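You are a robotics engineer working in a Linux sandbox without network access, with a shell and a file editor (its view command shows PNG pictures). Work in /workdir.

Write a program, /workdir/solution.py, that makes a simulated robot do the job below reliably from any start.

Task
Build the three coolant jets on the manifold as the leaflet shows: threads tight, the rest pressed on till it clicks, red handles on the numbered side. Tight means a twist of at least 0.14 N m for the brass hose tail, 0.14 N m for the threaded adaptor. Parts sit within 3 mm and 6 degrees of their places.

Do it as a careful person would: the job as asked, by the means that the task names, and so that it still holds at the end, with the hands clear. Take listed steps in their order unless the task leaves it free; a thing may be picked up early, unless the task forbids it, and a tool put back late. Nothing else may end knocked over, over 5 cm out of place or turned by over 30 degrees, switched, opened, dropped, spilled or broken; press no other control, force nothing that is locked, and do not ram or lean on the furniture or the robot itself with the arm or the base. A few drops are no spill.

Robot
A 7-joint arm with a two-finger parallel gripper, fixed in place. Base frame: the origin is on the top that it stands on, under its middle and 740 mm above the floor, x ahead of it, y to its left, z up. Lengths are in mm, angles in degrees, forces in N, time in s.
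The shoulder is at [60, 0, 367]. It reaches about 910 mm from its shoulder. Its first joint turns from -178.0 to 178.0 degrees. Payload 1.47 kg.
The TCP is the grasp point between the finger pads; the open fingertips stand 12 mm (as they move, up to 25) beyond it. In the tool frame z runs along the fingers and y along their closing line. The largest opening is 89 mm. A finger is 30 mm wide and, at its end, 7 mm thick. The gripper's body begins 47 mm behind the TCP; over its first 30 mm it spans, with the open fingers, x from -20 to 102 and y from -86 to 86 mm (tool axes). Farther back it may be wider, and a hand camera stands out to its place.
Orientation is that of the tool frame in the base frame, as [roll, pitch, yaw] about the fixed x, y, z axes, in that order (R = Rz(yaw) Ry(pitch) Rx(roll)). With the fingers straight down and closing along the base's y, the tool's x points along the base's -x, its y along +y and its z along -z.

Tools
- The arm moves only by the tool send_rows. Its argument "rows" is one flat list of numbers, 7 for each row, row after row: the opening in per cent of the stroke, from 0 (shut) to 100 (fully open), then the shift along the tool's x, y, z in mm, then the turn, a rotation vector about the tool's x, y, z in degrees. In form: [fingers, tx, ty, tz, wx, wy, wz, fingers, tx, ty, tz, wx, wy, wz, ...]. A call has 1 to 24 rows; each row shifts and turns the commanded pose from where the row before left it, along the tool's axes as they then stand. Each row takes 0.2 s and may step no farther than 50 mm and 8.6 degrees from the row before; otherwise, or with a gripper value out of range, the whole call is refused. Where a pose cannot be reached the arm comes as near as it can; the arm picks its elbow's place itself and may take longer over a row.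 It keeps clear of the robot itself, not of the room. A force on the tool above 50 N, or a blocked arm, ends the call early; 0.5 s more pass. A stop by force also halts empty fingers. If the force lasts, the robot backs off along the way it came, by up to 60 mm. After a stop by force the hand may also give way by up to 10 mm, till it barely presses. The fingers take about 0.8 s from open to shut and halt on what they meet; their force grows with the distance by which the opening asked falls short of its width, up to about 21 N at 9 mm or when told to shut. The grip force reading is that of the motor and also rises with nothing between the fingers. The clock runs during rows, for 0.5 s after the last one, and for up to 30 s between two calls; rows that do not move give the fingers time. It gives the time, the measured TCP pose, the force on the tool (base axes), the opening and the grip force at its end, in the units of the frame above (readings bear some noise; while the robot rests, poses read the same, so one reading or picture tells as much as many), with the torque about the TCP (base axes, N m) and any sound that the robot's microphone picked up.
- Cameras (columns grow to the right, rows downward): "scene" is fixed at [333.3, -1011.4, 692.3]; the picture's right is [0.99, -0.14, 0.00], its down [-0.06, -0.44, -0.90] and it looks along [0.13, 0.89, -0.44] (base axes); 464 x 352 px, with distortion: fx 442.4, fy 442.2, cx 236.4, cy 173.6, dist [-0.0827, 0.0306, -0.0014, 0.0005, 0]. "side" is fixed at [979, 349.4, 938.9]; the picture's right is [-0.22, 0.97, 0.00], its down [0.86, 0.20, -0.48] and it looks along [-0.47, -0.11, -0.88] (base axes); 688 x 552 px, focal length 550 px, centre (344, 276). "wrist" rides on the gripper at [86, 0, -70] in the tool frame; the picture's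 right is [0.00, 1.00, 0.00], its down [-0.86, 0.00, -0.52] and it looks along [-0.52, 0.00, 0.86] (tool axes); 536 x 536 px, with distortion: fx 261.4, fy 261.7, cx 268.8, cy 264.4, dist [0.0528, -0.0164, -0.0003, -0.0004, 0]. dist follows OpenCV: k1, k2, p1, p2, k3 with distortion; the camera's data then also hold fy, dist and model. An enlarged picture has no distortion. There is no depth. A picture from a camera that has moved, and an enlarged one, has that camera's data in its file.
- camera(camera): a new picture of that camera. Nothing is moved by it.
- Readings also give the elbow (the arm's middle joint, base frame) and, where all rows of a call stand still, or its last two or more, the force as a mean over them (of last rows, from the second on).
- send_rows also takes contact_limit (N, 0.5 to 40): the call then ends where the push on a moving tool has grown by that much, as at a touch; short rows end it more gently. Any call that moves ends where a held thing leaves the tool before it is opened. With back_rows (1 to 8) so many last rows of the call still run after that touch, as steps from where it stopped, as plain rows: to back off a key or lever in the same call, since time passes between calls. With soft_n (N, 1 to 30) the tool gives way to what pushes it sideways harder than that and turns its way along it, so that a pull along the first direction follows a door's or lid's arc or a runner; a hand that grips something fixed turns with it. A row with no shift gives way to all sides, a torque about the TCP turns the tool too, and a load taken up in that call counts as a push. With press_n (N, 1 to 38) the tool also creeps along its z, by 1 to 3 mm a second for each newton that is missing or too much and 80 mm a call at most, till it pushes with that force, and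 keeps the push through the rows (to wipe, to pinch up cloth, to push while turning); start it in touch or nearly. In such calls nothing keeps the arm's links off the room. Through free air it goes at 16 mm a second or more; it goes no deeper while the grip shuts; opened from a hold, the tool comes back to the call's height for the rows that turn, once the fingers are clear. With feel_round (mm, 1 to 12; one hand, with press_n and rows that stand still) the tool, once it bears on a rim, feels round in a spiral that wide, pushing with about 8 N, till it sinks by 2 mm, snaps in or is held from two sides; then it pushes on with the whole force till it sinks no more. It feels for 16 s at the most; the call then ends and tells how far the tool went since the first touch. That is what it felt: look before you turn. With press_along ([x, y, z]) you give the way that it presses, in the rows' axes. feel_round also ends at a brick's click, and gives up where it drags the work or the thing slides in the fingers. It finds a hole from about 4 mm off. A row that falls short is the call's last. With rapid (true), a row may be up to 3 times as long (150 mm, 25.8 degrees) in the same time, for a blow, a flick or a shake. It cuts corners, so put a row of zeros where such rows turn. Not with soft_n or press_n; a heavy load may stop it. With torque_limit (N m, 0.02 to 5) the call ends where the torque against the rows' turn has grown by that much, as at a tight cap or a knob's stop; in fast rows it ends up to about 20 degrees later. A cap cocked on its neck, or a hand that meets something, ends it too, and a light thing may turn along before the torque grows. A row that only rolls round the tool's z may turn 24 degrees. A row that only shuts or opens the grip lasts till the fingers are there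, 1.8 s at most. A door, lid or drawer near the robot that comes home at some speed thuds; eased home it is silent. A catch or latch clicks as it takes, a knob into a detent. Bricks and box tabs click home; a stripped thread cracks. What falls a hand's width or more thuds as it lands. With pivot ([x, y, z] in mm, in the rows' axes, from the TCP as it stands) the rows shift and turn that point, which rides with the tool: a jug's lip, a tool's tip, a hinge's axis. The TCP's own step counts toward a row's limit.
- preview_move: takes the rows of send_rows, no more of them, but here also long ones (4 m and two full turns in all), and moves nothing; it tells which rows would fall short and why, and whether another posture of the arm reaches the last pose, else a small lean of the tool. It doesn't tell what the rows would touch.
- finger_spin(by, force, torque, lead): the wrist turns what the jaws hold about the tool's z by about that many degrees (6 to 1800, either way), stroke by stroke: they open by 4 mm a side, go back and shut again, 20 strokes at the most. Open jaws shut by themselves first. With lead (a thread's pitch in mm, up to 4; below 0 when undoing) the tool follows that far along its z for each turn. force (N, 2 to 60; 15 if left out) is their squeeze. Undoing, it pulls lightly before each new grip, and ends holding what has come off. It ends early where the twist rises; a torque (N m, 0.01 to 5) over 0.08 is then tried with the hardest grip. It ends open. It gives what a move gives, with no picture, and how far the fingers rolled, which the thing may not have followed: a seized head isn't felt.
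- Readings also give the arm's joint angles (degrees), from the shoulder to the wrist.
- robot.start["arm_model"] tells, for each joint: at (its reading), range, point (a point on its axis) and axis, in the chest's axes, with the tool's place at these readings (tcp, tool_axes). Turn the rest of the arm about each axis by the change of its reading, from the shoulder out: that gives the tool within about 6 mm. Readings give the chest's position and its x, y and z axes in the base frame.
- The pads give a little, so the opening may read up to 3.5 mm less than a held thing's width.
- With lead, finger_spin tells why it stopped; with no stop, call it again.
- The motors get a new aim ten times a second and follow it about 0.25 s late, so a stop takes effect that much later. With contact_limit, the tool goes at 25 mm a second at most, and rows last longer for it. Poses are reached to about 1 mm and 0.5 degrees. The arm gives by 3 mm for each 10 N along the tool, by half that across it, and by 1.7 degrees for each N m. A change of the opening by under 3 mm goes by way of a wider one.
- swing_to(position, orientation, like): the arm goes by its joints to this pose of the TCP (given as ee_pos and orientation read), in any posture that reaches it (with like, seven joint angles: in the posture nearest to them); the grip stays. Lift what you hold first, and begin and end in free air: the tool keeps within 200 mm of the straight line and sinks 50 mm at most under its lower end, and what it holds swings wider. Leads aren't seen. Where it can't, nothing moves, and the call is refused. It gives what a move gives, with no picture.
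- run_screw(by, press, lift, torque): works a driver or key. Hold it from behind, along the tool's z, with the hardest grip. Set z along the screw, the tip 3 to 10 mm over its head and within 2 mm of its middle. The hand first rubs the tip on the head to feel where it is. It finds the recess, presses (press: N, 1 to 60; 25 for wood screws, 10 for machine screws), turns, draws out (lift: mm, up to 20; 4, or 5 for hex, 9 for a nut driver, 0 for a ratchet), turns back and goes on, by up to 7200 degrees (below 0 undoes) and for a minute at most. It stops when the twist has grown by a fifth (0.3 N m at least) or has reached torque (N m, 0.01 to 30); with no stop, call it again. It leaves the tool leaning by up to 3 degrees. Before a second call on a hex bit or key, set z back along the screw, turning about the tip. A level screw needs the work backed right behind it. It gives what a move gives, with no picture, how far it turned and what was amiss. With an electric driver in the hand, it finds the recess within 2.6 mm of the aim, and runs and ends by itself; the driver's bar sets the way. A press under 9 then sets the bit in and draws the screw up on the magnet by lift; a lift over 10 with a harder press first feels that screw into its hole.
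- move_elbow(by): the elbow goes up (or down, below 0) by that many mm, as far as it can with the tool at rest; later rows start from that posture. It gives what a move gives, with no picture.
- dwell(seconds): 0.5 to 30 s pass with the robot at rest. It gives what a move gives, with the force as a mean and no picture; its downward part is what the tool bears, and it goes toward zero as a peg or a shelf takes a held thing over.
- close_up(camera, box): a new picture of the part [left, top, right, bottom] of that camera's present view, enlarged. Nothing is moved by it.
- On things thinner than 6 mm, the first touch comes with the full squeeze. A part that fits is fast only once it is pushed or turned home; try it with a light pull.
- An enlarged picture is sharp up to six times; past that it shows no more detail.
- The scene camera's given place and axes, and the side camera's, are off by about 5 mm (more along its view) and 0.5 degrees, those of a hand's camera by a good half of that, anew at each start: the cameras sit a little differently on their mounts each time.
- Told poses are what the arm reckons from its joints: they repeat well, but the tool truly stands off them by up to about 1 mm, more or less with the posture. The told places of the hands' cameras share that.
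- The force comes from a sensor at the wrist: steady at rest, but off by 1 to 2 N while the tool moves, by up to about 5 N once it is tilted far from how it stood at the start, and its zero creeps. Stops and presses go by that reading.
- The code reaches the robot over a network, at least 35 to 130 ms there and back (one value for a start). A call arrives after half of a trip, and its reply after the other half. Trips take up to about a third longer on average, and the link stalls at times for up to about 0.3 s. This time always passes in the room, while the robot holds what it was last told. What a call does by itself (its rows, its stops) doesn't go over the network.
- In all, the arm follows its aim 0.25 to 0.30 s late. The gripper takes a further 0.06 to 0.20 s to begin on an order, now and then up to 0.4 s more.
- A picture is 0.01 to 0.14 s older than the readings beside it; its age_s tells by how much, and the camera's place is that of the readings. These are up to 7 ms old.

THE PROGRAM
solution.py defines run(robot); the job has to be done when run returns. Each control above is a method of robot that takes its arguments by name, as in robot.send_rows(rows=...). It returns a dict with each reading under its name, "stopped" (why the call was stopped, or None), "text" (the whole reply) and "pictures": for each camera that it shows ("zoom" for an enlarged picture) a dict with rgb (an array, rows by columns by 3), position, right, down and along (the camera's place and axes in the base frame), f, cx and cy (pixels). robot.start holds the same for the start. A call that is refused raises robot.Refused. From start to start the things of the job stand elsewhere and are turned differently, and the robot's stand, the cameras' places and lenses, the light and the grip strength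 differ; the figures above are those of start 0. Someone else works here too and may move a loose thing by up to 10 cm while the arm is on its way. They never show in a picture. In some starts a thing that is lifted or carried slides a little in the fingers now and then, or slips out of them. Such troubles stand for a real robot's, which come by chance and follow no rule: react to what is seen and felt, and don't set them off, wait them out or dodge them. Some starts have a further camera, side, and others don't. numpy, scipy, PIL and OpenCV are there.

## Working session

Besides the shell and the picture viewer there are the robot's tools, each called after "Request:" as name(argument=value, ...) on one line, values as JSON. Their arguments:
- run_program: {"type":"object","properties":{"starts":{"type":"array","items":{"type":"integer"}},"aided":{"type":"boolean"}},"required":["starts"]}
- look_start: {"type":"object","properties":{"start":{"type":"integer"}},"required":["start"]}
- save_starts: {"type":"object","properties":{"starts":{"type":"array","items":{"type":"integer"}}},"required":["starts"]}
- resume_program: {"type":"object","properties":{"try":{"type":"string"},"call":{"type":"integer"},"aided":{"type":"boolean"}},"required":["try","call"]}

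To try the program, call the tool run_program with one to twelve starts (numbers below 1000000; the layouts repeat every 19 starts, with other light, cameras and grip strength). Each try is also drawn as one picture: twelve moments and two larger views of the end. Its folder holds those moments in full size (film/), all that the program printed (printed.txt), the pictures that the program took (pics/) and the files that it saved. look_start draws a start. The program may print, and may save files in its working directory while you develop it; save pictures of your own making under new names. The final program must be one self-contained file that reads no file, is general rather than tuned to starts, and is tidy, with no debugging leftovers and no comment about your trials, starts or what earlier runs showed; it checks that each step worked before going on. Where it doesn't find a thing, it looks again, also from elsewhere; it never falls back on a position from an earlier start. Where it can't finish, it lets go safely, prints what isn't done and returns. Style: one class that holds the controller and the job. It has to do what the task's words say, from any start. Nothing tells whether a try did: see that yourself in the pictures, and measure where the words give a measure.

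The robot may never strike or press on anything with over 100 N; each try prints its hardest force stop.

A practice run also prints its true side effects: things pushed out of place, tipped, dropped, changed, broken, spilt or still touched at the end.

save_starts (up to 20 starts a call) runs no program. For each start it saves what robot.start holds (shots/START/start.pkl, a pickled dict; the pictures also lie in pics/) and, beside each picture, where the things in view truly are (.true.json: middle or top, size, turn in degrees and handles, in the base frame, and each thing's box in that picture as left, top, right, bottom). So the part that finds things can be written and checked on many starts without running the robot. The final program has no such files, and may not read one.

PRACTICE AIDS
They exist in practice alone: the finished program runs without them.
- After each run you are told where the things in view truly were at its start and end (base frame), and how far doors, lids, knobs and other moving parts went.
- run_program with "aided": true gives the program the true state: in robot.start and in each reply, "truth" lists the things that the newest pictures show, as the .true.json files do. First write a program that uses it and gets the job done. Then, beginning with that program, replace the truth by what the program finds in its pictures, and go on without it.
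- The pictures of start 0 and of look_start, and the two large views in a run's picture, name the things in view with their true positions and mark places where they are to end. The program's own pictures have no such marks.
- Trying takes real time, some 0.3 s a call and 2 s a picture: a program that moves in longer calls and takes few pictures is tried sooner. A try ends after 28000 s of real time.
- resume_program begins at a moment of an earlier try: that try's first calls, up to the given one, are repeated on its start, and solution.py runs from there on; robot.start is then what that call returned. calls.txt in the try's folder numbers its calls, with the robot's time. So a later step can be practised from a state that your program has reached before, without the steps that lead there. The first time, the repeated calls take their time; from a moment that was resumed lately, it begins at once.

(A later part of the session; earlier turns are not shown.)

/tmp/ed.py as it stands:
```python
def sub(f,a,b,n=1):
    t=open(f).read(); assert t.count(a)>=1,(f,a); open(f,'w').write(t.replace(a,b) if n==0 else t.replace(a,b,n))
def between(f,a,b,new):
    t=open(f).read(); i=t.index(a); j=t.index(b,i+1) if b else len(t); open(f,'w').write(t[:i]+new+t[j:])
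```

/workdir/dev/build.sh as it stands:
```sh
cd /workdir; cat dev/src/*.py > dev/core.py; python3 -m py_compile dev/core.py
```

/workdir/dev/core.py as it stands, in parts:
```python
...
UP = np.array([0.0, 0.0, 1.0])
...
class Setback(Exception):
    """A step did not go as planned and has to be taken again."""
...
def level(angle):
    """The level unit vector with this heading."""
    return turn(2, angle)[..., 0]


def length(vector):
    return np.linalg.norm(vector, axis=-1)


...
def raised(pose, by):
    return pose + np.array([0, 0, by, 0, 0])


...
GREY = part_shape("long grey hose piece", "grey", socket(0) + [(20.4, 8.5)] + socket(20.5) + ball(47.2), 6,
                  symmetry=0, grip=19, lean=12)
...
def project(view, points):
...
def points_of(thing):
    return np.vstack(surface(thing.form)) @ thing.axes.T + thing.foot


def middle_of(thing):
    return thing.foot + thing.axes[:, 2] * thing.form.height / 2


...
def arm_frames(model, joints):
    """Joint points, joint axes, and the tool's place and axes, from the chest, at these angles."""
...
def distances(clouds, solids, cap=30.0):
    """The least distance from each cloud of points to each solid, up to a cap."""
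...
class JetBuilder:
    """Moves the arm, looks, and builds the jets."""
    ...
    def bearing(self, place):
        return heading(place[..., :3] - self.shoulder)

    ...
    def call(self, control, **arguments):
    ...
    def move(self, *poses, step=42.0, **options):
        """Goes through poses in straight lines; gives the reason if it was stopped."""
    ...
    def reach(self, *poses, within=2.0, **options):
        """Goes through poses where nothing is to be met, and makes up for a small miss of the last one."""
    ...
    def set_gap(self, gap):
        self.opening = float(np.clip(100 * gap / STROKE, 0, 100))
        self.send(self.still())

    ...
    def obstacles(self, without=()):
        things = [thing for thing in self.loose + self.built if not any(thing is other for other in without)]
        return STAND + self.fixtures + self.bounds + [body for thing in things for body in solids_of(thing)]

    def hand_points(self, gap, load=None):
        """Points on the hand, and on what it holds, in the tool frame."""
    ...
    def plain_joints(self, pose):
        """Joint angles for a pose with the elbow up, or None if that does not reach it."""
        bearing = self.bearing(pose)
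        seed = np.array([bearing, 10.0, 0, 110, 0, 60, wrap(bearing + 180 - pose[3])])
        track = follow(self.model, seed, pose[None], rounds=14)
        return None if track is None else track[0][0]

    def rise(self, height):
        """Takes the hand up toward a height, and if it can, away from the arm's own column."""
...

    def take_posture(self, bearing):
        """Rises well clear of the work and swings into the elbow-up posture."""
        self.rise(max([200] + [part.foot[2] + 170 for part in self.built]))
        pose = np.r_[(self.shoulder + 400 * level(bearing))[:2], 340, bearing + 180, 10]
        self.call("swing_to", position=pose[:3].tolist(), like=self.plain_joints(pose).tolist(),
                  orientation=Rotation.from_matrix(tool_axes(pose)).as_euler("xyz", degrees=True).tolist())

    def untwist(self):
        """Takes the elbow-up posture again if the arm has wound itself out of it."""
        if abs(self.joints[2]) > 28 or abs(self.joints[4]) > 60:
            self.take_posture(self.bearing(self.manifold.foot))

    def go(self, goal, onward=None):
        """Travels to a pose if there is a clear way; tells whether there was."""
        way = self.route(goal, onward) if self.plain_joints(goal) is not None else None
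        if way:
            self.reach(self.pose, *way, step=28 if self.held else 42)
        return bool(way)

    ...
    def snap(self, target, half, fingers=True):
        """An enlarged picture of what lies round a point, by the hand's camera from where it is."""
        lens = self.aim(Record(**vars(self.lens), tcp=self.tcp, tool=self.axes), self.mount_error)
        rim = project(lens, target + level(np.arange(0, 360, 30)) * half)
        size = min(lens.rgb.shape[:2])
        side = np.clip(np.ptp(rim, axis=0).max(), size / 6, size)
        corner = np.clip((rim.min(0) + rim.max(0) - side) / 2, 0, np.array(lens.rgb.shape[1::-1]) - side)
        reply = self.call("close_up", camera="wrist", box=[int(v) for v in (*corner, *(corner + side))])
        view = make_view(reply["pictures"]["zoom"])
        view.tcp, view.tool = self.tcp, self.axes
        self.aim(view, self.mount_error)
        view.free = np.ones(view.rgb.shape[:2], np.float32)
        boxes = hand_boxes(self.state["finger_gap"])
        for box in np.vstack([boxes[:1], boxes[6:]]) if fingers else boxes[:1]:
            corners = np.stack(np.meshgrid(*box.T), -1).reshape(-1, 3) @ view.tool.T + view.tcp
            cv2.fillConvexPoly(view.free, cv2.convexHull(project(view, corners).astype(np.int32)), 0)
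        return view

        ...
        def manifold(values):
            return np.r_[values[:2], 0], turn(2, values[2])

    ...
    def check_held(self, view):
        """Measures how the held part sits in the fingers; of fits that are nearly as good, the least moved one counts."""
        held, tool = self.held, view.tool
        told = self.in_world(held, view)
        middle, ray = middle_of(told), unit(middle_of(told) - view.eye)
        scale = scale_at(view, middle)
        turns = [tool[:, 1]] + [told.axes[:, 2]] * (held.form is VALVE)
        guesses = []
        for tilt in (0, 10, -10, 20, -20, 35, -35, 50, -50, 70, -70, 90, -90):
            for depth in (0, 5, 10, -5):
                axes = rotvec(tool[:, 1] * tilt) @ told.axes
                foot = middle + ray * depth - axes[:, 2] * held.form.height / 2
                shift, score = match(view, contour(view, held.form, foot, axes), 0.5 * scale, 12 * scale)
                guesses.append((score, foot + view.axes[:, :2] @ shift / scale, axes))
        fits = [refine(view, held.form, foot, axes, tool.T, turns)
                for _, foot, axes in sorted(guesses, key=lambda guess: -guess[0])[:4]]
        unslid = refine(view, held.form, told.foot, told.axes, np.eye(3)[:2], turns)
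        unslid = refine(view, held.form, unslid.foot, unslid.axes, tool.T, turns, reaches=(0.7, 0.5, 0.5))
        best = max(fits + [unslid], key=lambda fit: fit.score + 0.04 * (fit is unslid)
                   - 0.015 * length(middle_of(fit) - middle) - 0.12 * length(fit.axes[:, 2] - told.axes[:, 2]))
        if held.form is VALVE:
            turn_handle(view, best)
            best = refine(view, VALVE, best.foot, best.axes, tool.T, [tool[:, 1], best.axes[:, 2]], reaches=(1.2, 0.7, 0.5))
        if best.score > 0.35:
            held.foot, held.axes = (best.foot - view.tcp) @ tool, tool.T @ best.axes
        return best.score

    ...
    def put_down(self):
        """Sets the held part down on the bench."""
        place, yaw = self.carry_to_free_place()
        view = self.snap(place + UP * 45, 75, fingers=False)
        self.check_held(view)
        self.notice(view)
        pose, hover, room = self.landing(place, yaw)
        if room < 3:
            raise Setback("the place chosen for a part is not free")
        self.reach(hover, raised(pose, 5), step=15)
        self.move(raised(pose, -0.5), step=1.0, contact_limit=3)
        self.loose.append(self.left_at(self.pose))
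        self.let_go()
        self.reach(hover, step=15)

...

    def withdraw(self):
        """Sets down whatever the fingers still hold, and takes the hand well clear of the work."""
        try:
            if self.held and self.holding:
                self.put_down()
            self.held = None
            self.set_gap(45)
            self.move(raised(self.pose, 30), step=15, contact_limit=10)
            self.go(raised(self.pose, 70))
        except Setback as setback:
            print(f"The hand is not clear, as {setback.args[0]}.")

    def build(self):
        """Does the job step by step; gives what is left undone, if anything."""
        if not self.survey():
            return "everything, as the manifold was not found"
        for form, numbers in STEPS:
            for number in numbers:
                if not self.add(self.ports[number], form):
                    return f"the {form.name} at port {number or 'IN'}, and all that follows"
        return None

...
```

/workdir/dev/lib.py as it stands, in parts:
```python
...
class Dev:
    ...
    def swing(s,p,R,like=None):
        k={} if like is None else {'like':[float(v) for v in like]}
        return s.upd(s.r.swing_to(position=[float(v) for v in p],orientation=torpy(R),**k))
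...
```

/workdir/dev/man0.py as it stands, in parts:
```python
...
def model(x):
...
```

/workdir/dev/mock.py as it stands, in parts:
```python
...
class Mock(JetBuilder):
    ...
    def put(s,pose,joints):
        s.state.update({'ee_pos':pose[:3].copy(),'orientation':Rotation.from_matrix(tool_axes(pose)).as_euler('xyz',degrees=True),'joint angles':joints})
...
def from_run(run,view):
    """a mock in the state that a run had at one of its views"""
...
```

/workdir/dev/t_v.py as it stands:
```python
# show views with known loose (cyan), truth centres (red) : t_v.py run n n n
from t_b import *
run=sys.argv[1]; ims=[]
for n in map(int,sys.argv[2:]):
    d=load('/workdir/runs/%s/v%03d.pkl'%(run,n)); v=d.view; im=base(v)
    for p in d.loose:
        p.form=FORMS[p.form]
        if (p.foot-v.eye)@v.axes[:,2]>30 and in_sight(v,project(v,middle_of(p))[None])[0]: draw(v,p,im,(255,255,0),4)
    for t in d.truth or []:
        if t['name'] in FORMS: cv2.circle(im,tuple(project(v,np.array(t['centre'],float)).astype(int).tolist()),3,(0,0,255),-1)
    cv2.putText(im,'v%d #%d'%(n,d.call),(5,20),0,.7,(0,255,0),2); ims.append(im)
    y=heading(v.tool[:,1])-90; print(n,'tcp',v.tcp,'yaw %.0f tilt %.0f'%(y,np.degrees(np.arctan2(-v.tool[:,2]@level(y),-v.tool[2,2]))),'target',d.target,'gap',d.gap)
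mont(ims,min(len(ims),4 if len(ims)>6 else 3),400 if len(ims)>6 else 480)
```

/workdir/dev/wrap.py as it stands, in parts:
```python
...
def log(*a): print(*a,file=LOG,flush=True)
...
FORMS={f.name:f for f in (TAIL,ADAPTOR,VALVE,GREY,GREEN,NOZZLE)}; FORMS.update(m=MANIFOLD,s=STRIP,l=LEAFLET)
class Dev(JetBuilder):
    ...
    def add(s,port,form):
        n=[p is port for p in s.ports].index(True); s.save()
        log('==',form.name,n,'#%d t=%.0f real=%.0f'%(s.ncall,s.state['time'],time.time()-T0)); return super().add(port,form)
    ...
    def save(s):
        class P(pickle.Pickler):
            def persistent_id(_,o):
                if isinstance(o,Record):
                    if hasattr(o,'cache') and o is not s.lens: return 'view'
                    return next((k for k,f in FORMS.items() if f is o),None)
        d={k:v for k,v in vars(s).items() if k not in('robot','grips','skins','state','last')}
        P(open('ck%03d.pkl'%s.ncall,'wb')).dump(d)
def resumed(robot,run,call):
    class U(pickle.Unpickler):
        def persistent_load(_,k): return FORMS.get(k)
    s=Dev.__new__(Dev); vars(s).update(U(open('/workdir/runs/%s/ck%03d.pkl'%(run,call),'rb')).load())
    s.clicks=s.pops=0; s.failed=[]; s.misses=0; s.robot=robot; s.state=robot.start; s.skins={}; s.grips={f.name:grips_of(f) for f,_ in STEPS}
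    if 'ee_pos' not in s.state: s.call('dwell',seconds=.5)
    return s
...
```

View /workdir/m1.png

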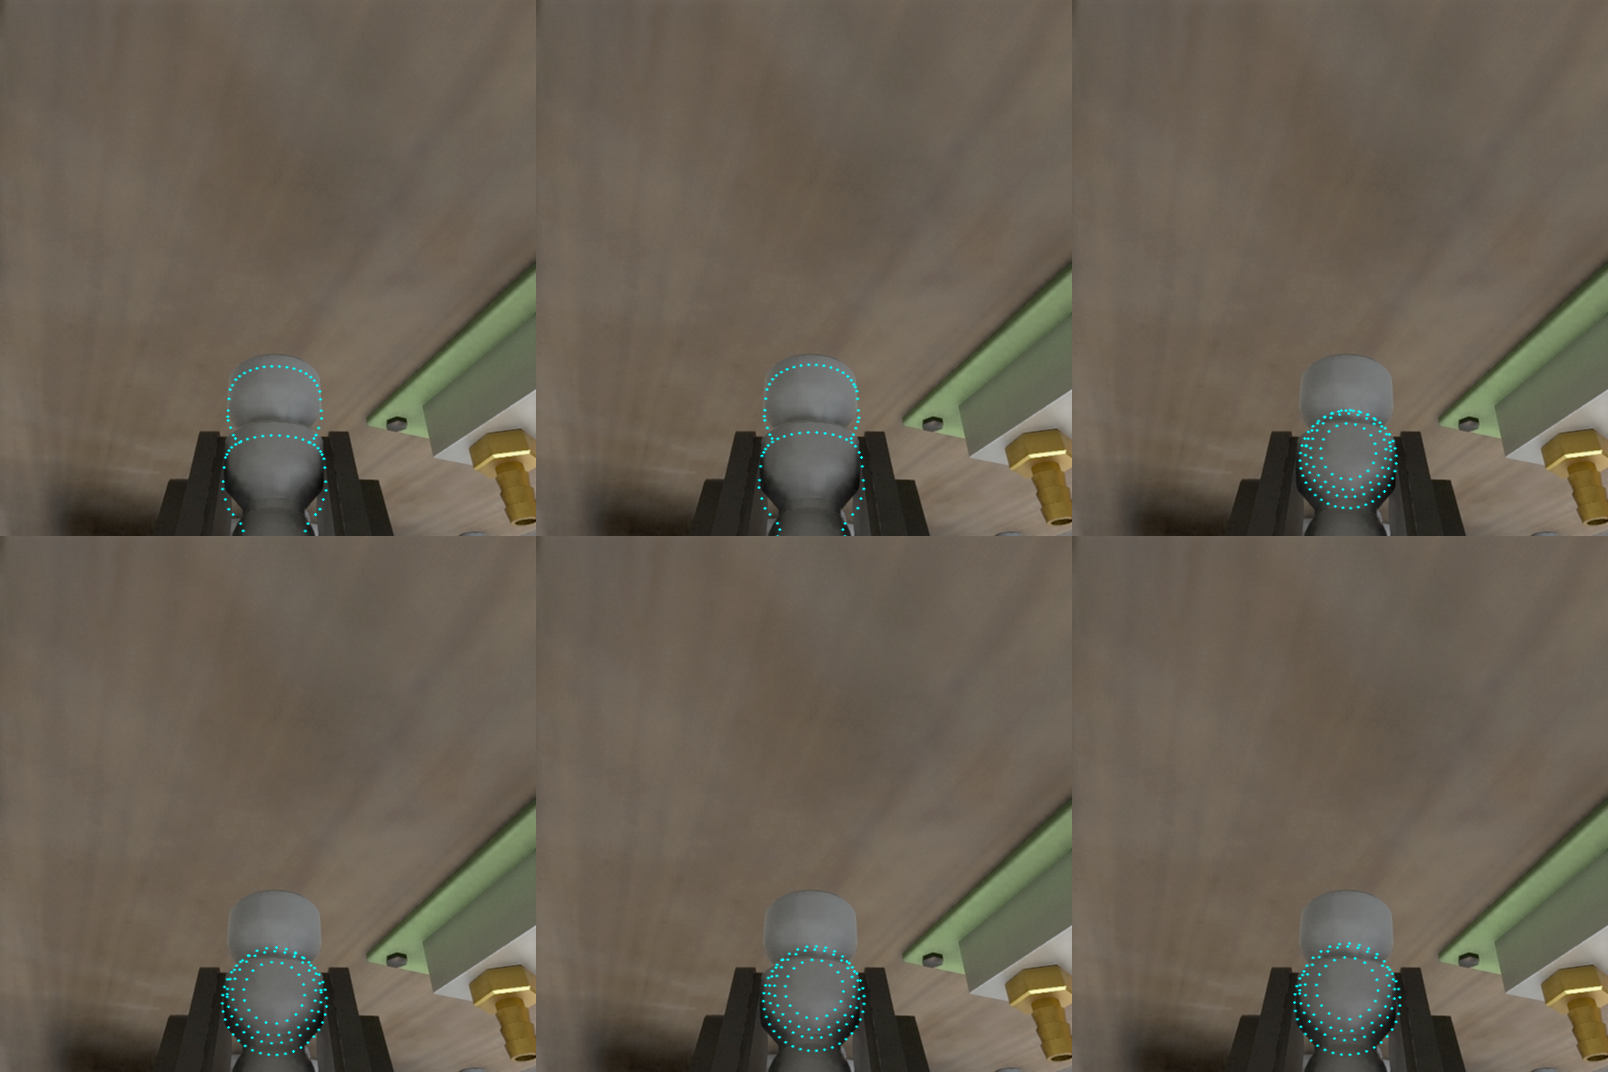

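```bash
cd /workdir/dev; cat > /tmp/e1.py <<'E'
import sys; sys.path.insert(0,'/tmp')
from ed import *
J='/workdir/dev/src/70_job.py'; C='/workdir/dev/src/50_control.py'
sub(C,'''        rim = project(lens, target + level(np.arange(0, 360, 30)) * half)
''','''        rim = target + level(np.arange(0, 360, 30)) * half
        if self.held:
            load = points_of(self.held)
            rim = np.vstack([rim, (load + 0.4 * (load - load.mean(0))) @ self.axes.T + self.tcp])
        rim = project(lens, rim)
''')
sub(C,'''"""An enlarged picture of what lies round a point, by the hand's camera from where it is."""''','''"""An enlarged picture of what lies round a point, and of what is held, by the hand's camera from where it is."""''')
between(C,'''    def take_posture(self, bearing):''','''    def untwist(self):''','''    def swing(self, joints):
        _, _, place, axes = arm_frames(self.model, joints)
        self.call("swing_to", position=(place + self.model.chest).tolist(), like=joints.tolist(),
                  orientation=Rotation.from_matrix(axes).as_euler("xyz", degrees=True).tolist())

    def swing_in_stages(self, goal):
        """Goes to a posture by short swings, with those joints first that keep the hand clearest."""
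        points, solids, ways = self.hand_points(self.state["finger_gap"], self.held), self.obstacles(), []
        for first in product((False, True), repeat=4):
            turns = np.array([self.joints, np.where(np.repeat(first, (1, 1, 2, 3)), goal, self.joints), goal])
            way = [start + (end - start) * share for start, end in zip(turns, turns[1:])
                   for share in np.linspace(0, 1, 1 + int(np.ceil(abs(end - start).max() / 35)))[1:]]
            frames = [arm_frames(self.model, joints) for joints in way]
            clouds = np.array([points @ axes.T + place + self.model.chest for _, _, place, axes in frames])
            ways.append((min(distances(clouds, solids, 120).min(), clouds[..., 2].min() - 20) - len(way), way))
        room, way = max(ways, key=lambda option: option[0])
        if room < 30:
            raise Setback("there is no room to unwind the arm")
        for joints in way:
            self.swing(joints)

    def take_posture(self, bearing):
        """Rises well clear of the work and swings into the elbow-up posture."""
        self.rise(max([200] + [part.foot[2] + 170 for part in self.built]))
        goal = self.plain_joints(np.r_[(self.shoulder + 400 * level(bearing))[:2], 340, bearing + 180, 10])
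        try:
            self.swing(goal)
        except Setback:
            self.swing_in_stages(goal)

''')
sub(J,'''                guesses.append((score, foot + view.axes[:, :2] @ shift / scale, axes))
''','''                guesses.append((score - abs(tilt) / 300, foot + view.axes[:, :2] @ shift / scale, axes))
''')
sub(J,'''        best = max(fits + [unslid], key=lambda fit: fit.score + 0.04 * (fit is unslid)
                   - 0.015 * length(middle_of(fit) - middle) - 0.12 * length(fit.axes[:, 2] - told.axes[:, 2]))
''','''
        def doubt(fit):
            turned = length(fit.axes[:, 2] - told.axes[:, 2])
            return 0.12 * turned * (1 + turned)

        best = max(fits + [unslid], key=lambda fit: fit.score + 0.04 * (fit is unslid)
                   - 0.015 * length(middle_of(fit) - middle) - doubt(fit))
''')
sub(J,'''        if best.score > 0.35:''','''        if best.score > 0.35 + doubt(best):''')
sub(J,'''        if room < 3:
            raise Setback("the place chosen for a part is not free")
        self.reach(hover, raised(pose, 5), step=15)
''','''        if room < 3 or not self.go(hover, pose):
            raise Setback("the place chosen for a part does not suit")
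        self.reach(raised(pose, 5), step=15)
''')
between(J,'''    def withdraw(self):''','''    def build(self):''','''    def withdraw(self):
        """Sets down whatever the fingers still hold, and takes the hand well clear of the work."""
        for attempt in range(4):
            try:
                if self.held and self.holding:
                    if attempt:
                        self.take_posture(self.bearing(self.manifold.foot))
                    self.put_down()
                self.held = None
                self.set_gap(45)
                self.move(raised(self.pose, 30), step=15, contact_limit=10)
                self.go(raised(self.pose, 70))
                return
            except Setback as setback:
                print(f"The hand is not clear yet, as {setback.args[0]}.")

''')
E
cat /tmp/ed.py; python /tmp/e1.py; sh build.sh; grep -n "def take_posture" -A12 core.py; grep -n "def withdraw" -B3 -A22 core.py | tail -12; cat mock.py | head -70; ls ../runs/037_start207/ck*
```

```text
def sub(f,a,b,n=1):
    t=open(f).read(); assert t.count(a)>=1,(f,a); open(f,'w').write(t.replace(a,b) if n==0 else t.replace(a,b,n))
def between(f,a,b,new):
    t=open(f).read(); i=t.index(a); j=t.index(b,i+1) if b else len(t); open(f,'w').write(t[:i]+new+t[j:])
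1030:    def take_posture(self, bearing):
1031-        """Rises well clear of the work and swings into the elbow-up posture."""
1032-        self.rise(max([200] + [part.foot[2] + 170 for part in self.built]))
1033-        goal = self.plain_joints(np.r_[(self.shoulder + 400 * level(bearing))[:2], 340, bearing + 180, 10])
1034-        try:
1035-            self.swing(goal)
1036-        except Setback:
1037-            self.swing_in_stages(goal)
1038-
1039-    def untwist(self):
1040-        """Takes the elbow-up posture again if the arm has wound itself out of it."""
1041-        if abs(self.joints[2]) > 28 or abs(self.joints[4]) > 60:
1042-            self.take_posture(self.bearing(self.manifold.foot))
1880-                self.go(raised(self.pose, 70))
1881-                return
1882-            except Setback as setback:
1883-                print(f"The hand is not clear yet, as {setback.args[0]}.")
1884-
1885-    def build(self):
1886-        """Does the job step by step; gives what is left undone, if anything."""
1887-        if not self.survey():
1888-            return "everything, as the manifold was not found"
1889-        for form, numbers in STEPS:
1890-            for number in numbers:
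1891-                if not self.add(self.ports[number], form):
from t_b import *
import json,core,os
np.set_printoptions(precision=1,suppress=True,linewidth=200)
def layout(n):
    T={}
    for f in glob.glob(f'/workdir/shots/{n}/pics/*.true.json'):
        j=json.load(open(f)); j=j if isinstance(j,list) else j.get('things',j)
        for t in j: T[(t['name'],tuple(t['centre']))]=t
    return list(T.values())
def start(n): return pickle.load(open(f'/workdir/shots/{n}/start.pkl','rb'))
if not os.path.exists('mans.pkl'):
    M={}
    for n in range(19):
        st=start(n); bars=sorted([b for p in st['pictures'].values() for b in green_bars(make_view(p),np.array([60,0,367.]))],key=lambda b:-b[0])
        _,mid,yaw=bars[0]; yaw=round(yaw/45)*45.
        if (level(yaw)@(mid-[60,0,0])<0)!=(n==13): yaw+=180
        M[n]=(mid,wrap(yaw))
    for r in glob.glob('/workdir/runs/011_*'):
        m=pickle.load(open(r+'/fix.pkl','rb'))[0]; M[int(r.split('start')[1])%19]=(m.foot,heading(m.axes[:,0]))
    pickle.dump(M,open('mans.pkl','wb'))
MANS=pickle.load(open('mans.pkl','rb'))
class Robot:
    class Refused(Exception): pass
    def __init__(s,n): s.start=start(n)
class Mock(JetBuilder):
    """planning only: moves are perfect, pictures tell the truth"""
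    def __init__(s,n):
        super().__init__(Robot(n)); s.state=dict(s.state); s.notes=[]
        foot,yaw=MANS[n]; ax=turn(2,yaw); s.manifold=Record(form=MANIFOLD,foot=foot,axes=ax); s.strip=Record(form=STRIP,foot=foot-ax[:,1]*98.8,axes=ax)
        lf=Record(foot=foot+ax@[10,200,0],axes=ax@turn(0,60))
        s.fixtures=solids_of(s.manifold)+solids_of(s.strip)+[solid(lf.foot+lf.axes@[0,150,-70],(215,156,72),lf.axes)]
        along=(s.shoulder-foot)@ax[:,0]
        s.bounds=[solid(foot+ax@[0,600,0],(2000,200,2000),ax)]+[solid(foot+ax[:,0]*side*(max(590,side*along+250)+200),(200,2000,2000),ax) for side in (1,-1)]
        s.ports=[Record(place=foot+ax@[x,0,z],parts=[]) for x,z,_ in MANIFOLD.rings]
        for t,j in zip(true_things(layout(n)),layout(n)):
            if t.axes is None: t.axes=turn(2,44.5)@turn(1,97); t.foot=t.c-t.axes[:,2]*23.3
            s.loose.append(t)
        s.leaflet=lf; lf.form=LEAFLET; s.bench=s.footprint()
        s.take_posture(s.bearing(foot))
    def put(s,pose,joints):
        s.state.update({'ee_pos':pose[:3].copy(),'orientation':Rotation.from_matrix(tool_axes(pose)).as_euler('xyz',degrees=True),'joint angles':joints})
    def reckon(s,*a): pass
    def take_posture(s,b):
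        s.notes.append('POSTURE')
        pose=np.r_[(s.shoulder+400*level(b))[:2],400,b+180,10]; s.put(pose,s.plain_joints(pose))
    def move(s,*poses,step=45,**k):
        poses=np.array([s.pose,*poses])
        poses[1:,3]-=360*round((poses[1,3]-poses[0,3])/360)
        d=in_steps(poses,25,7); tr=follow(s.model,s.joints,d,12,slack=4)
        if tr is None: return 'IK'
        s.put(d[-1],tr[0][-1])
    def set_gap(s,gap):
        s.state['finger_gap']=gap if gap or sys._getframe(1).f_code.co_name=='shove' else s.last.grip.width
    def approach(s,part,*a):
        s.last=super().approach(part,*a); return s.last
    def pick(s,part):
        t=time.time(); super().pick(part); g=s.last
        if not s.held.direct or time.time()-t>2: s.notes.append('%s r%.0f gt%d t%d %.0fs'%(part.form.name[-7:],s.radius(part.foot),g.grip.tilt,g.pose[4],time.time()-t))
    def allowed(s,p): return True
    def snap(s,*a,**k): return Record(tcp=s.tcp,tool=s.axes)
    def notice(s,v): pass
    def check_held(s,v): return 1
    def search(s,n): pass
    def set_in(s,p): s.reach(p)
    def push(s,p,h): s.reach(np.r_[p,s.pose[3:]]); return True
    def secure(s,port): port.parts[-1].foot=s.seat(port,len(port.parts)-1); s.hover_above(port.parts[-1],0); return True
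    def call(s,*a,**k): return {}
    def recover(s,*p): pass
def from_run(run,view):
    """a mock in the state that a run had at one of its views"""
../runs/037_start207/ck044.pkl
../runs/037_start207/ck092.pkl
../runs/037_start207/ck136.pkl
../runs/037_start207/ck179.pkl
../runs/037_start207/ck218.pkl
../runs/037_start207/ck241.pkl
../runs/037_start207/ck288.pkl
../runs/037_start207/ck331.pkl
```

```bash
cd /workdir; cat > solution.py <<'E'
import sys
sys.path.insert(0,'/workdir/dev')
from wrap import *
def run(robot):
    s=resumed(robot,'037_start207',331)
    d=pickle.load(open('/workdir/runs/037_start207/v053.pkl','rb'))
    s.loose=d['loose']; s.held=d['held']; s.opening=0.0; s.commanded=s.tcp,s.axes
    for p in s.loose+[s.held]: p.form=FORMS[p.form]
    log('J',s.joints,s.pose)
    s.take_posture(s.bearing(s.manifold.foot))
    log('J',s.joints,s.pose)
    for n in (1,2,3):
        if not s.add(s.ports[n],GREY): log('FAILED'); break
    s.withdraw()
    log('real',s.state['time'])
E
```

```text
(no output)
```

Request:
resume_program(try="037_start207", call=376, aided=true)

```text
start 207: the program crashed; ended at 949 s after 3 calls; force stops 0; side effects: jet long is still touched; picture: runs/038_start207/film.png
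truly, at the start (base frame, mm): brass hose tail middle [343.0, -183.0, 23.0], turned 84.0 degrees; threaded adaptor middle [728.0, -72.0, 18.0], turned -4.0 degrees; threaded adaptor middle [498.0, -182.0, 18.0], turned 106.0 degrees; threaded adaptor middle [405.0, -172.0, 18.0], turned 40.0 degrees; coolant valve middle [272.0, -167.0, 25.0], turned -80.0 degrees; coolant valve middle [207.0, -91.0, 25.0], turned -55.0 degrees; coolant valve middle [191.0, 120.0, 25.0], turned 7.0 degrees; long grey hose piece middle [215.0, 16.0, 26.0], turned -42.0 degrees; long grey hose piece middle [271.0, -25.0, 26.0], turned -157.0 degrees; long grey hose piece middle [129.0, -174.0, 26.0], turned -16.0 degrees; short green hose piece middle [776.0, -175.0, 16.0], turned -102.0 degrees; short green hose piece middle [506.0, 99.0, 16.0], turned -81.0 degrees; short green hose piece middle [821.0, 34.0, 16.0], turned -2.0 degrees; yellow nozzle middle [649.0, -52.0, 19.0], turned 152.0 degrees; yellow nozzle middle [647.0, 3.0, 19.0], turned 161.0 degrees; yellow nozzle middle [649.0, -108.0, 19.0], turned 43.0 degrees
truly, at the end (base frame, mm): brass hose tail middle [340.0, 0.0, 49.0], turned -142.0 degrees; threaded adaptor middle [550.0, 0.0, 44.0], turned 37.0 degrees; threaded adaptor middle [480.0, 0.0, 44.0], turned 156.0 degrees; threaded adaptor middle [410.0, 0.0, 44.0], turned 96.0 degrees; coolant valve middle [410.0, -4.0, 76.0], turned 0.0 degrees; coolant valve middle [480.0, -5.0, 76.0], turned -1.0 degrees; coolant valve middle [550.0, -5.0, 76.0], turned -1.0 degrees; long grey hose piece middle [412.0, 140.0, 132.0], turned -54.0 degrees; long grey hose piece middle [128.0, 24.0, 13.0], turned -115.0 degrees; long grey hose piece middle [129.0, -174.0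, 26.0], turned -16.0 degrees; short green hose piece middle [776.0, -175.0, 16.0], turned -102.0 degrees; short green hose piece middle [506.0, 99.0, 16.0], turned -81.0 degrees; short green hose piece middle [821.0, 34.0, 16.0], turned -2.0 degrees; yellow nozzle middle [649.0, -52.0, 19.0], turned 152.0 degrees; yellow nozzle middle [647.0, 3.0, 19.0], turned 161.0 degrees; yellow nozzle middle [649.0, -108.0, 19.0], turned 43.0 degrees
Traceback (most recent call last):
  File "/workdir/dev/core.py", line 836, in call
    reply = getattr(self.robot, control)(**arguments)
Refused: it found no way there; nothing moved

The above exception was the direct cause of the following exception:

Traceback (most recent call last):
  File "/workdir/dev/core.py", line 1035, in take_posture
    self.swing(goal)
    ~~~~~~~~~~^^^^^^
  File "/workdir/dev/core.py", line 1011, in swing
    self.call("swing_to", position=(place + self.model.chest).tolist(), like=joints.tolist(),
    ~~~~~~~~~^^^^^^^^^^^^^^^^^^^^^^^^^^^^^^^^^^^^^^^^^^^^^^^^^^^^^^^^^^^^^^^^^^^^^^^^^^^^^^^^
  File "/workdir/dev/wrap.py", line 16, in call
    j0=s.joints; r=super().call(control,**k); s.ncall+=1
                   ~~~~~~~~~~~~^^^^^^^^^^^^^
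  File "/workdir/dev/core.py", line 839, in call
    raise Setback(f"{control} was refused: {refusal}") from refusal
core.Setback: swing_to was refused: it found no way there; nothing moved

During handling of the above exception, another exception occurred:

Traceback (most recent call last):
  File "solution.py", line 10, in run
    s.take_posture(s.bearing(s.manifold.foot))
    ~~~~~~~~~~~~~~^^^^^^^^^^^^^^^^^^^^^^^^^^^^
  File "/workdir/dev/core.py", line 1037, in take_posture
    self.swing_in_stages(goal)
    ~~~~~~~~~~~~~~~~~~~~^^^^^^
  File "/workdir/dev/core.py", line 1026, in swing_in_stages
    raise Setback("there is no room to unwind the arm")
core.Setback: there is no room to unwind the arm
```

```bash
cd /workdir/dev; cat ../runs/038_start207/log.txt; cat ../runs/038_start207/calls.txt | tail -5; sed -n 70,110p mock.py
```

```text
J [ -91.3   64.7   61.4  169.8 -167.8   46.5   90.7] [358.5 119.2  95.7 201.7  44.6]
374 934.3 s close_up
375 944.2 s send_rows
376 946.4 s send_rows
377 947.3 s preview_move
378 949.4 s send_rows
    """a mock in the state that a run had at one of its views"""
    run='/workdir/runs/'+run; s=Mock(int(run.split('start')[1])%19); d=load(run+'/v%03d.pkl'%view)
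    ck=max(c for c in glob.glob(run+'/ck*.pkl') if int(c.split('/ck')[1][:-4])<=d.call)
    class U(pickle.Unpickler):
        def persistent_load(_,k): return dict(FORMS,m=MANIFOLD,s=STRIP,l=LEAFLET).get(k)
    old=U(open(ck,'rb')).load()
    for k in ('manifold','strip','leaflet','fixtures','bounds','bench','ports'): setattr(s,k,old[k])
    for p in d.loose+sum(d.built,[]): p.form=FORMS[p.form]
    s.loose=d.loose
    for port,parts in zip(s.ports,d.built): port.parts=parts
    s.take_posture(s.bearing(s.manifold.foot)); return s,d
def play(n):
    s=Mock(n); s.notes=[]; t=time.time()
    core.refine=lambda v,f,foot,axes,*a,**k: Record(score=0)
    core.print=lambda m: s.notes.append(m)
    ok=all(s.add(s.ports[k],form) for form,ks in STEPS for k in ks)
    out=[]; [out.append(x) for x in s.notes if x not in out]
    print(n,'OK' if ok else 'FAIL','%.0fs'%(time.time()-t),out,flush=True); return s
if __name__=='__main__':
    for n in (map(int,sys.argv[1:]) if sys.argv[1:] else range(19)): play(n)
```

```bash
cd /workdir/dev; cat > t_sw.py <<'E'
from mock import *
s,d=from_run('037_start207',53); s.held=d.held; s.held.form=FORMS[s.held.form]; s.state['finger_gap']=25.6
J=np.array([-91.3,64.7,61.4,169.8,-167.8,46.5,90.7]); s.put(np.array([358.5,119.2,95.7,201.7,44.6]),J)
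JetBuilder.rise(s,200); print(s.pose,s.joints)
goal=s.plain_joints(np.r_[(s.shoulder+400*level(0))[:2],340,180,10]); print(goal)
points, solids = s.hand_points(25.6, s.held), s.obstacles()
for first in product((False, True), repeat=4):
    turns = np.array([s.joints, np.where(np.repeat(first, (1, 1, 2, 3)), goal, s.joints), goal])
    way = [start + (end - start) * share for start, end in zip(turns, turns[1:]) for share in np.linspace(0, 1, 1 + int(np.ceil(abs(end - start).max() / 35)))[1:]]
    frames = [arm_frames(s.model, joints) for joints in way]
    clouds = np.array([points @ axes.T + place + s.model.chest for _, _, place, axes in frames])
    print(np.array(first)*1,distances(clouds, solids, 120).min(1).round(), clouds[..., 2].min(1).round())
E
python t_sw.py
```

```text
[394.3 133.5 130.5 201.7  44.6] [ -89.3   65.6   73.3  166.7 -152.6   46.3   86.8]
[  0.  -21.3  -0.  138.8  -0.   52.5   0. ]
[0 0 0 0] [  0   0  46 101 120] [-18. -16.  61. 162. 299.]
[0 0 0 1] [ 62  75  47  32  84   4   9 120] [ 56.  42.  65. 125. 176.  37.  77. 299.]
[0 0 1 0] [  0  13   0  31 118 120 120 120] [ -41. -158. -198.  -95.   16.  110.  195.  299.]
[0 0 1 1] [  0   0   0   0   0   0 103 120] [ -18.  -74.  -83. -109. -123.  -29.  107.  299.]
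[0 1 0 0] [  0  48  61 120 120 120 120 120] [ 63.  98. 172. 234. 271. 288. 280. 299.]
[0 1 0 1] [  0  19  50  11  14 120 120 120] [ 31.  17.  42.  73.  91. 143. 219. 299.]
[0 1 1 0] [ 17 120 120 120 120 120 120 120] [  4. 166. 442. 460. 424. 375. 323. 299.]
[0 1 1 1] [  0  55  83 120 120 120 120 120] [-18. -16.  61. 162. 299. 299. 299. 299.]
[1 0 0 0] [  0   2   0   0   3  31  60 120] [103. 103. 103. -18. -16.  61. 162. 299.]
[1 0 0 1] [ 37   4   0   0   0   0  89 120] [ 56.  42.  65. 125. 176.  37.  77. 299.]
[1 0 1 0] [ 44  15   0   0   0  56 115 120] [ -41. -158. -198.  -95.   16.  110.  195.  299.]
[1 0 1 1] [ 54  20   0   0   0   0   7 120] [ -18.  -74.  -83. -109. -123.  -29.  107.  299.]
[1 1 0 0] [ 56  25   0  38 108 120 120 120] [ 63.  98. 172. 234. 271. 288. 280. 299.]
[1 1 0 1] [ 67  40  41  28  31  87 120 120] [ 31.  17.  42.  73.  91. 143. 219. 299.]
[1 1 1 0] [  0  84 120 120 120 120 120 120] [  4. 166. 442. 460. 424. 375. 323. 299.]
[1 1 1 1] [  0   0  46 101 120] [-18. -16.  61. 162. 299.]
```

```bash
cd /workdir/dev; cat > /tmp/e2.py <<'E'
import sys; sys.path.insert(0,'/tmp')
from ed import *
J='/workdir/dev/src/70_job.py'; C='/workdir/dev/src/50_control.py'
between(C,'''    def swing_in_stages(self, goal):''','''    def take_posture(self, bearing):''','''    def swing_in_stages(self, goal):
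        """Goes to a posture by short swings, through that one of many postures between which keeps the arm clearest."""
        start, solids = self.joints, self.obstacles()
        points = self.hand_points(self.state["finger_gap"], self.held)[::3]

        def room(way):
            clouds = np.array([np.vstack([points @ axes.T + place, np.linspace(links[3], links[5], 7) - 40 * UP])
                               for links, _, place, axes in (arm_frames(self.model, joints) for joints in way)])
            clouds += self.model.chest
            rooms = np.minimum(distances(clouds, solids, 100).min(1), clouds[..., 2].min(1) - 20)
            return (rooms / np.minimum(np.linspace(0.4, 3, len(way)), 1)).min()

        between = start + (goal - start) * np.random.default_rng(0).uniform(0, 1, (200, 7)).round(1)
        way = max((np.vstack([np.linspace(start, joints, 11)[1:], np.linspace(joints, goal, 11)[1:]]) for joints in between), key=room)
        if room(way) < 50:
            raise Setback("there is no room to unwind the arm")
        for joints in way[1::2]:
            self.swing(joints)

''')
E
python /tmp/e2.py; sh build.sh; cat > t_sw.py <<'E'
from mock import *
s,d=from_run('037_start207',53); s.held=d.held; s.held.form=FORMS[s.held.form]; s.state['finger_gap']=25.6
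J=np.array([-91.3,64.7,61.4,169.8,-167.8,46.5,90.7]); s.put(np.array([358.5,119.2,95.7,201.7,44.6]),J)
JetBuilder.rise(s,200); print(s.pose,s.joints)
goal=s.plain_joints(np.r_[(s.shoulder+400*level(0))[:2],340,180,10]); print(goal)
points, solids = s.hand_points(25.6, s.held), s.obstacles()
def sw(j):
    l,_,place,axes=arm_frames(s.model,j); c=(points @ axes.T + place + s.model.chest)[None]
    print(j.round(),(place+s.model.chest).round(),distances(c,solids,120).min().round(),c[...,2].min().round(),(l[[3,5]]+s.model.chest).round().tolist())
s.swing=sw; t=time.time(); s.swing_in_stages(goal); print(time.time()-t)
E
python t_sw.py
```

```text
[394.3 133.5 130.5 201.7  44.6] [ -89.3   65.6   73.3  166.7 -152.6   46.3   86.8]
[  0.  -21.3  -0.  138.8  -0.   52.5   0. ]
[ -80.   55.   73.  165. -153.   47.   76.] [394. 130. 113.] 73 80.0 [[151.0, -237.0, 522.0], [268.0, 14.0, 306.0]]
[ -71.   45.   73.  163. -153.   48.   66.] [403. 129. 109.] 72 74.0 [[177.0, -190.0, 565.0], [276.0, 34.0, 313.0]]
[ -63.   34.   73.  162. -153.   48.   56.] [419. 136. 118.] 73 84.0 [[187.0, -134.0, 601.0], [282.0, 58.0, 323.0]]
[ -54.   24.   73.  160. -153.   49.   45.] [437. 154. 140.] 60 105.0 [[179.0, -77.0, 629.0], [284.0, 87.0, 337.0]]
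[ -45.   13.   73.  158. -153.   49.   35.] [452. 187. 173.] 46 137.0 [[154.0, -22.0, 649.0], [280.0, 121.0, 354.0]]
[ -36.    7.   59.  154. -122.   50.   28.] [488.  70. 185.] 69 149.0 [[135.0, 1.0, 655.0], [310.0, 105.0, 369.0]]
[-27.  -0.  44. 150. -92.  51.  21.] [484. -19. 218.] 82 181.0 [[108.0, 16.0, 660.0], [336.0, 85.0, 402.0]]
[-18.  -7.  29. 147. -61.  51.  14.] [460. -57. 250.] 120 212.0 [[75.0, 22.0, 664.0], [352.0, 63.0, 451.0]]
[ -9. -14.  15. 143. -31.  52.   7.] [448. -45. 283.] 120 242.0 [[39.0, 17.0, 664.0], [354.0, 36.0, 510.0]]
[  0. -21.  -0. 139.  -0.  52.   0.] [460.   0. 340.] 120 299.0 [[3.0, -0.0, 659.0], [342.0, -0.0, 570.0]]
1.421208143234253
```

Request:
resume_program(try="037_start207", call=376, aided=true)

```text
start 207: the program ran to its end; ended at 1368 s after 121 calls; force stops 0; side effects: none; picture: runs/039_start207/film.png
truly, at the start (base frame, mm): brass hose tail middle [343.0, -183.0, 23.0], turned 84.0 degrees; threaded adaptor middle [728.0, -72.0, 18.0], turned -4.0 degrees; threaded adaptor middle [498.0, -182.0, 18.0], turned 106.0 degrees; threaded adaptor middle [405.0, -172.0, 18.0], turned 40.0 degrees; coolant valve middle [272.0, -167.0, 25.0], turned -80.0 degrees; coolant valve middle [207.0, -91.0, 25.0], turned -55.0 degrees; coolant valve middle [191.0, 120.0, 25.0], turned 7.0 degrees; long grey hose piece middle [215.0, 16.0, 26.0], turned -42.0 degrees; long grey hose piece middle [271.0, -25.0, 26.0], turned -157.0 degrees; long grey hose piece middle [129.0, -174.0, 26.0], turned -16.0 degrees; short green hose piece middle [776.0, -175.0, 16.0], turned -102.0 degrees; short green hose piece middle [506.0, 99.0, 16.0], turned -81.0 degrees; short green hose piece middle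 [821.0, 34.0, 16.0], turned -2.0 degrees; yellow nozzle middle [649.0, -52.0, 19.0], turned 152.0 degrees; yellow nozzle middle [647.0, 3.0, 19.0], turned 161.0 degrees; yellow nozzle middle [649.0, -108.0, 19.0], turned 43.0 degrees
truly, at the end (base frame, mm): brass hose tail middle [340.0, 0.0, 49.0], turned -142.0 degrees; threaded adaptor middle [550.0, 0.0, 44.0], turned 37.0 degrees; threaded adaptor middle [480.0, 0.0, 44.0], turned 156.0 degrees; threaded adaptor middle [410.0, 0.0, 44.0], turned 96.0 degrees; coolant valve middle [410.0, -4.0, 76.0], turned 0.0 degrees; coolant valve middle [480.0, -5.0, 76.0], turned -1.0 degrees; coolant valve middle [550.0, -5.0, 76.0], turned -1.0 degrees; long grey hose piece middle [410.0, 0.0, 116.0], turned -143.0 degrees; long grey hose piece middle [128.0, 24.0, 13.0], turned -115.0 degrees; long grey hose piece middle [129.0, -174.0, 26.0], turned -16.0 degrees; short green hose piece middle [776.0, -175.0, 16.0], turned -102.0 degrees; short green hose piece middle [506.0, 99.0, 16.0], turned -81.0 degrees; short green hose piece middle [821.0, 34.0, 16.0], turned -2.0 degrees; yellow nozzle middle [649.0, -52.0, 19.0], turned 152.0 degrees; yellow nozzle middle [647.0, 3.0, 19.0], turned 161.0 degrees; yellow nozzle middle [649.0, -108.0, 19.0], turned 43.0 degrees
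```

```bash
cd /workdir; cut -c1-200 runs/039_start207/log.txt
```

```text
J [ -91.3   64.7   61.4  169.8 -167.8   46.5   90.7] [358.5 119.2  95.7 201.7  44.6]
    swing_to [ -88.   58.   77.  166. -151.   42.   94.] -> [ -74.   46.   73.  162. -145.   43.   85.] [167.8, -199.8, 559.1] t 952.0
    swing_to [ -74.   46.   73.  162. -145.   43.   85.] -> [ -59.   32.   68.  157. -139.   44.   79.] [191.0, -125.1, 603.9] t 953.1
    swing_to [ -59.   32.   68.  157. -139.   44.   79.] -> [ -47.   21.   64.  153. -133.   45.   71.] [180.0, -58.0, 633.0] t 954.1
    swing_to [ -47.   21.   64.  153. -133.   45.   71.] -> [ -30.    7.   57.  149. -127.   46.   64.] [138.0, 5.9, 654.1] t 956.0
    swing_to [ -30.    7.   57.  149. -127.   46.   64.] -> [ -15.   -5.   52.  144. -121.   47.   56.] [76.9, 38.1, 661.9] t 957.1
    swing_to [ -15.   -5.   52.  144. -121.   47.   56.] -> [-12.  -8.  41. 143. -97.  48.  45.] [63.1, 35.0, 663.1] t 958.4
    swing_to [-12.  -8.  41. 143. -97.  48.  45.] -> [-10. -12.  32. 142. -73.  49.  34.] [50.0, 29.9, 663.1] t 960.4
    swing_to [-10. -12.  32. 142. -73.  49.  34.] -> [ -6. -15.  21. 141. -49.  50.  23.] [34.0, 22.0, 663.0] t 961.7
    swing_to [ -6. -15.  21. 141. -49.  50.  23.] -> [ -4. -18.  12. 140. -24.  51.  11.] [18.0, 14.0, 660.9] t 963.0
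    swing_to [ -4. -18.  12. 140. -24.  51.  11.] -> [ -1. -21.   1. 139.   1.  53.  -1.] [3.1, 1.2, 659.1] t 964.2
J [ -0.8 -21.2   0.6 138.6   0.7  52.7  -0.6] [460.6   0.1 340.4 180.1   9.9]
== long grey hose piece 1 #343 t=964 real=28
 held v46 0.80 moved [ 1.6 -0.1  4. ] J [10, 24, 9, 125, -5, 55, 4] err [-1.1  0.7 -0. ] yaw 4/-38.0 tilt 1.5/2
   #350 send_r [419.9, 125.1, 46.4] [0.1, 0.1, 0.7] 25.6 ['TOUCH']
 put #352 [419.2 125.    0. ]
 pick v47 #360 [419.2 124.4   0. ] 0.85 err [-0.8  0.4  0.2] yaw 0/-38.0 tilt 0.0/0 | pose [195.   0.] gt 0 direct gap 25.6 foot [ 0.4 -0.  43.8]
 held v48 0.84 moved [ 0.4 -0.1 -0.7] J [2, -6, -2, 153, -1, 33, 91] err [ 0.1 -0.2  1.1] yaw -105/-143.0 tilt 0.4/0
   #371 send_r [409.8, 1.2, 133.7] [-0.4, -1.3, 3.2] 25.6 ['heard: snap']
  push True 8 peak [1.3 3.1] at [ 0.4 -0.7  0.6] left [-0.6 -0.5  3.1]
 top v49 #375 (array([0.2, 0. , 0.5]), 'err [-0.3  0.2  0.8] yaw 0/-143.0 tilt 0.3/0')
== long grey hose piece 2 #375 t=1016 real=106
>>> Trying again, as a long grey hose piece is no longer where it was.
    swing_to [-48.  19. -64. 120.  38.  93.  20.] -> [  0. -21.  -0. 139.   0.  52.   0.] [2.1, 0.0, 659.1] t 1033.0
search v52..52 loose 8 lacking []
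>>> Trying again, as no way was found to take a long grey hose piece.
    swing_to [-20. -31. -13. 138.  -5.  87.   7.] -> [ -1. -21.   1. 139.   1.  52.  -0.] [3.0, 2.0, 658.7] t 1078.2
search v53..52 loose 8 lacking []
 shove #395 [-318.3   25.2   12.8] -> [-318.3   25.2   12.8] pose [459.3  -0.8 339.6 180.   10.1]
>>> Trying again, as no way was found to take a long grey hose piece.
    swing_to [ -1. -23.   1. 135.   1.  58.  -1.] -> [ -1. -21.   1. 139.   1.  52.  -0.] [3.0, 2.1, 659.1] t 1098.7
search v53..52 loose 8 lacking []
 shove #399 [-318.3   25.2   12.8] -> [-318.3   25.2   12.8] pose [459.8  -0.7 340.  180.   10.1]
>>> Trying again, as no way was found to take a long grey hose piece.
    swing_to [ -1. -23.   1. 135.   1.  58.  -0.] -> [ -1. -21.   1. 139.   1.  52.  -1.] [2.1, 1.9, 659.0] t 1118.8
search v53..52 loose 8 lacking []
 shove #403 [-318.3   25.2   12.8] -> [-318.3   25.2   12.8] pose [459.8  -0.4 339.9 180.   10.1]
>>> Trying again, as no way was found to take a long grey hose piece.
    swing_to [ -1. -23.   1. 135.   1.  58.  -0.] -> [ -1. -21.   1. 139.   1.  52.  -1.] [1.9, 2.1, 659.1] t 1138.9
search v53..52 loose 8 lacking []
 shove #407 [-318.3   25.2   12.8] -> [-318.3   25.2   12.8] pose [460.   -0.4 340.1 180.   10.1]
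>>> Trying again, as no way was found to take a long grey hose piece.
    swing_to [ -1. -23.   1. 135.   1.  58.  -0.] -> [ -1. -21.   1. 139.   1.  52.  -0.] [1.9, 1.9, 659.0] t 1159.0
search v53..52 loose 8 lacking []
 shove #411 [-318.3   25.2   12.8] -> [-318.3   25.2   12.8] pose [459.5  -0.4 340.  180.   10.1]
>>> Trying again, as no way was found to take a long grey hose piece.
    swing_to [ -1. -23.   1. 135.   1.  58.  -0.] -> [ -1. -21.   1. 139.   1.  52.  -0.] [1.9, 1.9, 659.0] t 1179.5
search v53..52 loose 8 lacking []
 shove #415 [-318.3   25.2   12.8] -> [-318.3   25.2   12.8] pose [459.5  -0.4 340.2 180.   10.1]
>>> Trying again, as no way was found to take a long grey hose piece.
    swing_to [ -1. -23.   1. 135.   1.  58.  -0.] -> [ -1. -21.   1. 139.   1.  52.  -0.] [2.0, 2.1, 659.0] t 1200.3
search v53..52 loose 8 lacking []
 shove #419 [-318.3   25.2   12.8] -> [-318.3   25.2   12.8] pose [460.2  -0.5 340.2 180.   10.1]
>>> Trying again, as no way was found to take a long grey hose piece.
    swing_to [ -1. -23.   1. 135.   1.  58.  -0.] -> [ -1. -21.   1. 139.   1.  52.  -0.] [2.0, 2.0, 659.0] t 1220.6
search v53..52 loose 8 lacking []
 shove #423 [-318.3   25.2   12.8] -> [-318.3   25.2   12.8] pose [460.   -0.1 340.1 180.   10.1]
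>>> Trying again, as no way was found to take a long grey hose piece.
    swing_to [ -1. -23.   1. 135.   0.  58.  -0.] -> [ -1. -21.   1. 139.   1.  52.  -0.] [3.1, 2.0, 659.0] t 1241.4
search v53..52 loose 8 lacking []
 shove #427 [-318.3   25.2   12.8] -> [-318.3   25.2   12.8] pose [460.   -0.3 340.  180.   10.1]
>>> Trying again, as no way was found to take a long grey hose piece.
    swing_to [ -1. -23.   1. 135.   0.  58.  -0.] -> [ -1. -21.   1. 139.   1.  52.  -0.] [2.0, 2.2, 659.0] t 1262.3
search v53..52 loose 8 lacking []
 shove #431 [-318.3   25.2   12.8] -> [-318.3   25.2   12.8] pose [459.5  -0.3 339.9 180.   10.1]
>>> Trying again, as no way was found to take a long grey hose piece.
    swing_to [ -1. -23.   1. 135.   0.  58.  -0.] -> [ -1. -21.   1. 139.   0.  52.  -0.] [2.1, 1.9, 659.0] t 1282.9
search v53..52 loose 8 lacking []
 shove #435 [-318.3   25.2   12.8] -> [-318.3   25.2   12.8] pose [459.6  -0.3 339.7 180.   10.1]
>>> Trying again, as no way was found to take a long grey hose piece.
    swing_to [ -1. -23.   1. 135.   0.  58.  -0.] -> [ -1. -21.   1. 139.   0.  52.  -0.] [2.1, 2.0, 659.0] t 1303.7
search v53..52 loose 8 lacking []
 shove #439 [-318.3   25.2   12.8] -> [-318.3   25.2   12.8] pose [459.6  -0.3 340.1 180.1  10.1]
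>>> Trying again, as no way was found to take a long grey hose piece.
    swing_to [ -1. -23.   1. 135.   0.  58.  -0.] -> [ -1. -21.   1. 139.   0.  53.  -0.] [2.0, 2.1, 659.1] t 1325.3
search v53..52 loose 8 lacking []
 shove #443 [-318.3   25.2   12.8] -> [-318.3   25.2   12.8] pose [459.8   0.3 340.2 180.1  10.1]
>>> Trying again, as no way was found to take a long grey hose piece.
    swing_to [ -1. -23.   1. 135.   0.  58.  -0.] -> [ -1. -21.   1. 139.   0.  52.  -0.] [3.0, 2.0, 659.1] t 1346.5
search v53..52 loose 8 lacking []
 shove #447 [-318.3   25.2   12.8] -> [-318.3   25.2   12.8] pose [459.8   0.1 339.9 180.1  10.1]
>>> Trying again, as no way was found to take a long grey hose piece.
FAILED
real 1367.9
```

```bash
cd /workdir/dev; python t_v.py 039_start207 50 51 52; python - <<'E'
from PIL import Image
import glob
fs=sorted(glob.glob('/workdir/runs/039_start207/film/*')); print(fs)
a=Image.open('/workdir/start0/pics/000_scene.png').resize((928,704)); b=Image.open('/workdir/start0/pics/000_side.png')
c=Image.new('RGB',(928+688,704)); c.paste(a,(0,0)); c.paste(b,(928,0)); c.save('/workdir/m2.png')
E
```

```text
50 tcp [  60.4 -226.1   93.9] yaw 30 tilt -43 target [  69.   -223.13   12.95] gap 41.6
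51 tcp [ 218.3 -191.1  233.1] yaw 9 tilt 28 target [  91.53 -210.07   15.  ] gap 44.4
52 tcp [ 265.3 -152.6  322.7] yaw -216 tilt -15 target [ 194.66 -100.1    15.  ] gap 44.4
['/workdir/runs/039_start207/film/00_944s.png', '/workdir/runs/039_start207/film/01_995s.png', '/workdir/runs/039_start207/film/02_995s.png', '/workdir/runs/039_start207/film/03_1048s.png', '/workdir/runs/039_start207/film/04_1116s.png', '/workdir/runs/039_start207/film/05_1116s.png', '/workdir/runs/039_start207/film/06_1177s.png', '/workdir/runs/039_start207/film/07_1177s.png', '/workdir/runs/039_start207/film/08_1240s.png', '/workdir/runs/039_start207/film/09_1307s.png', '/workdir/runs/039_start207/film/10_1307s.png', '/workdir/runs/039_start207/film/11_1368s.png']
```

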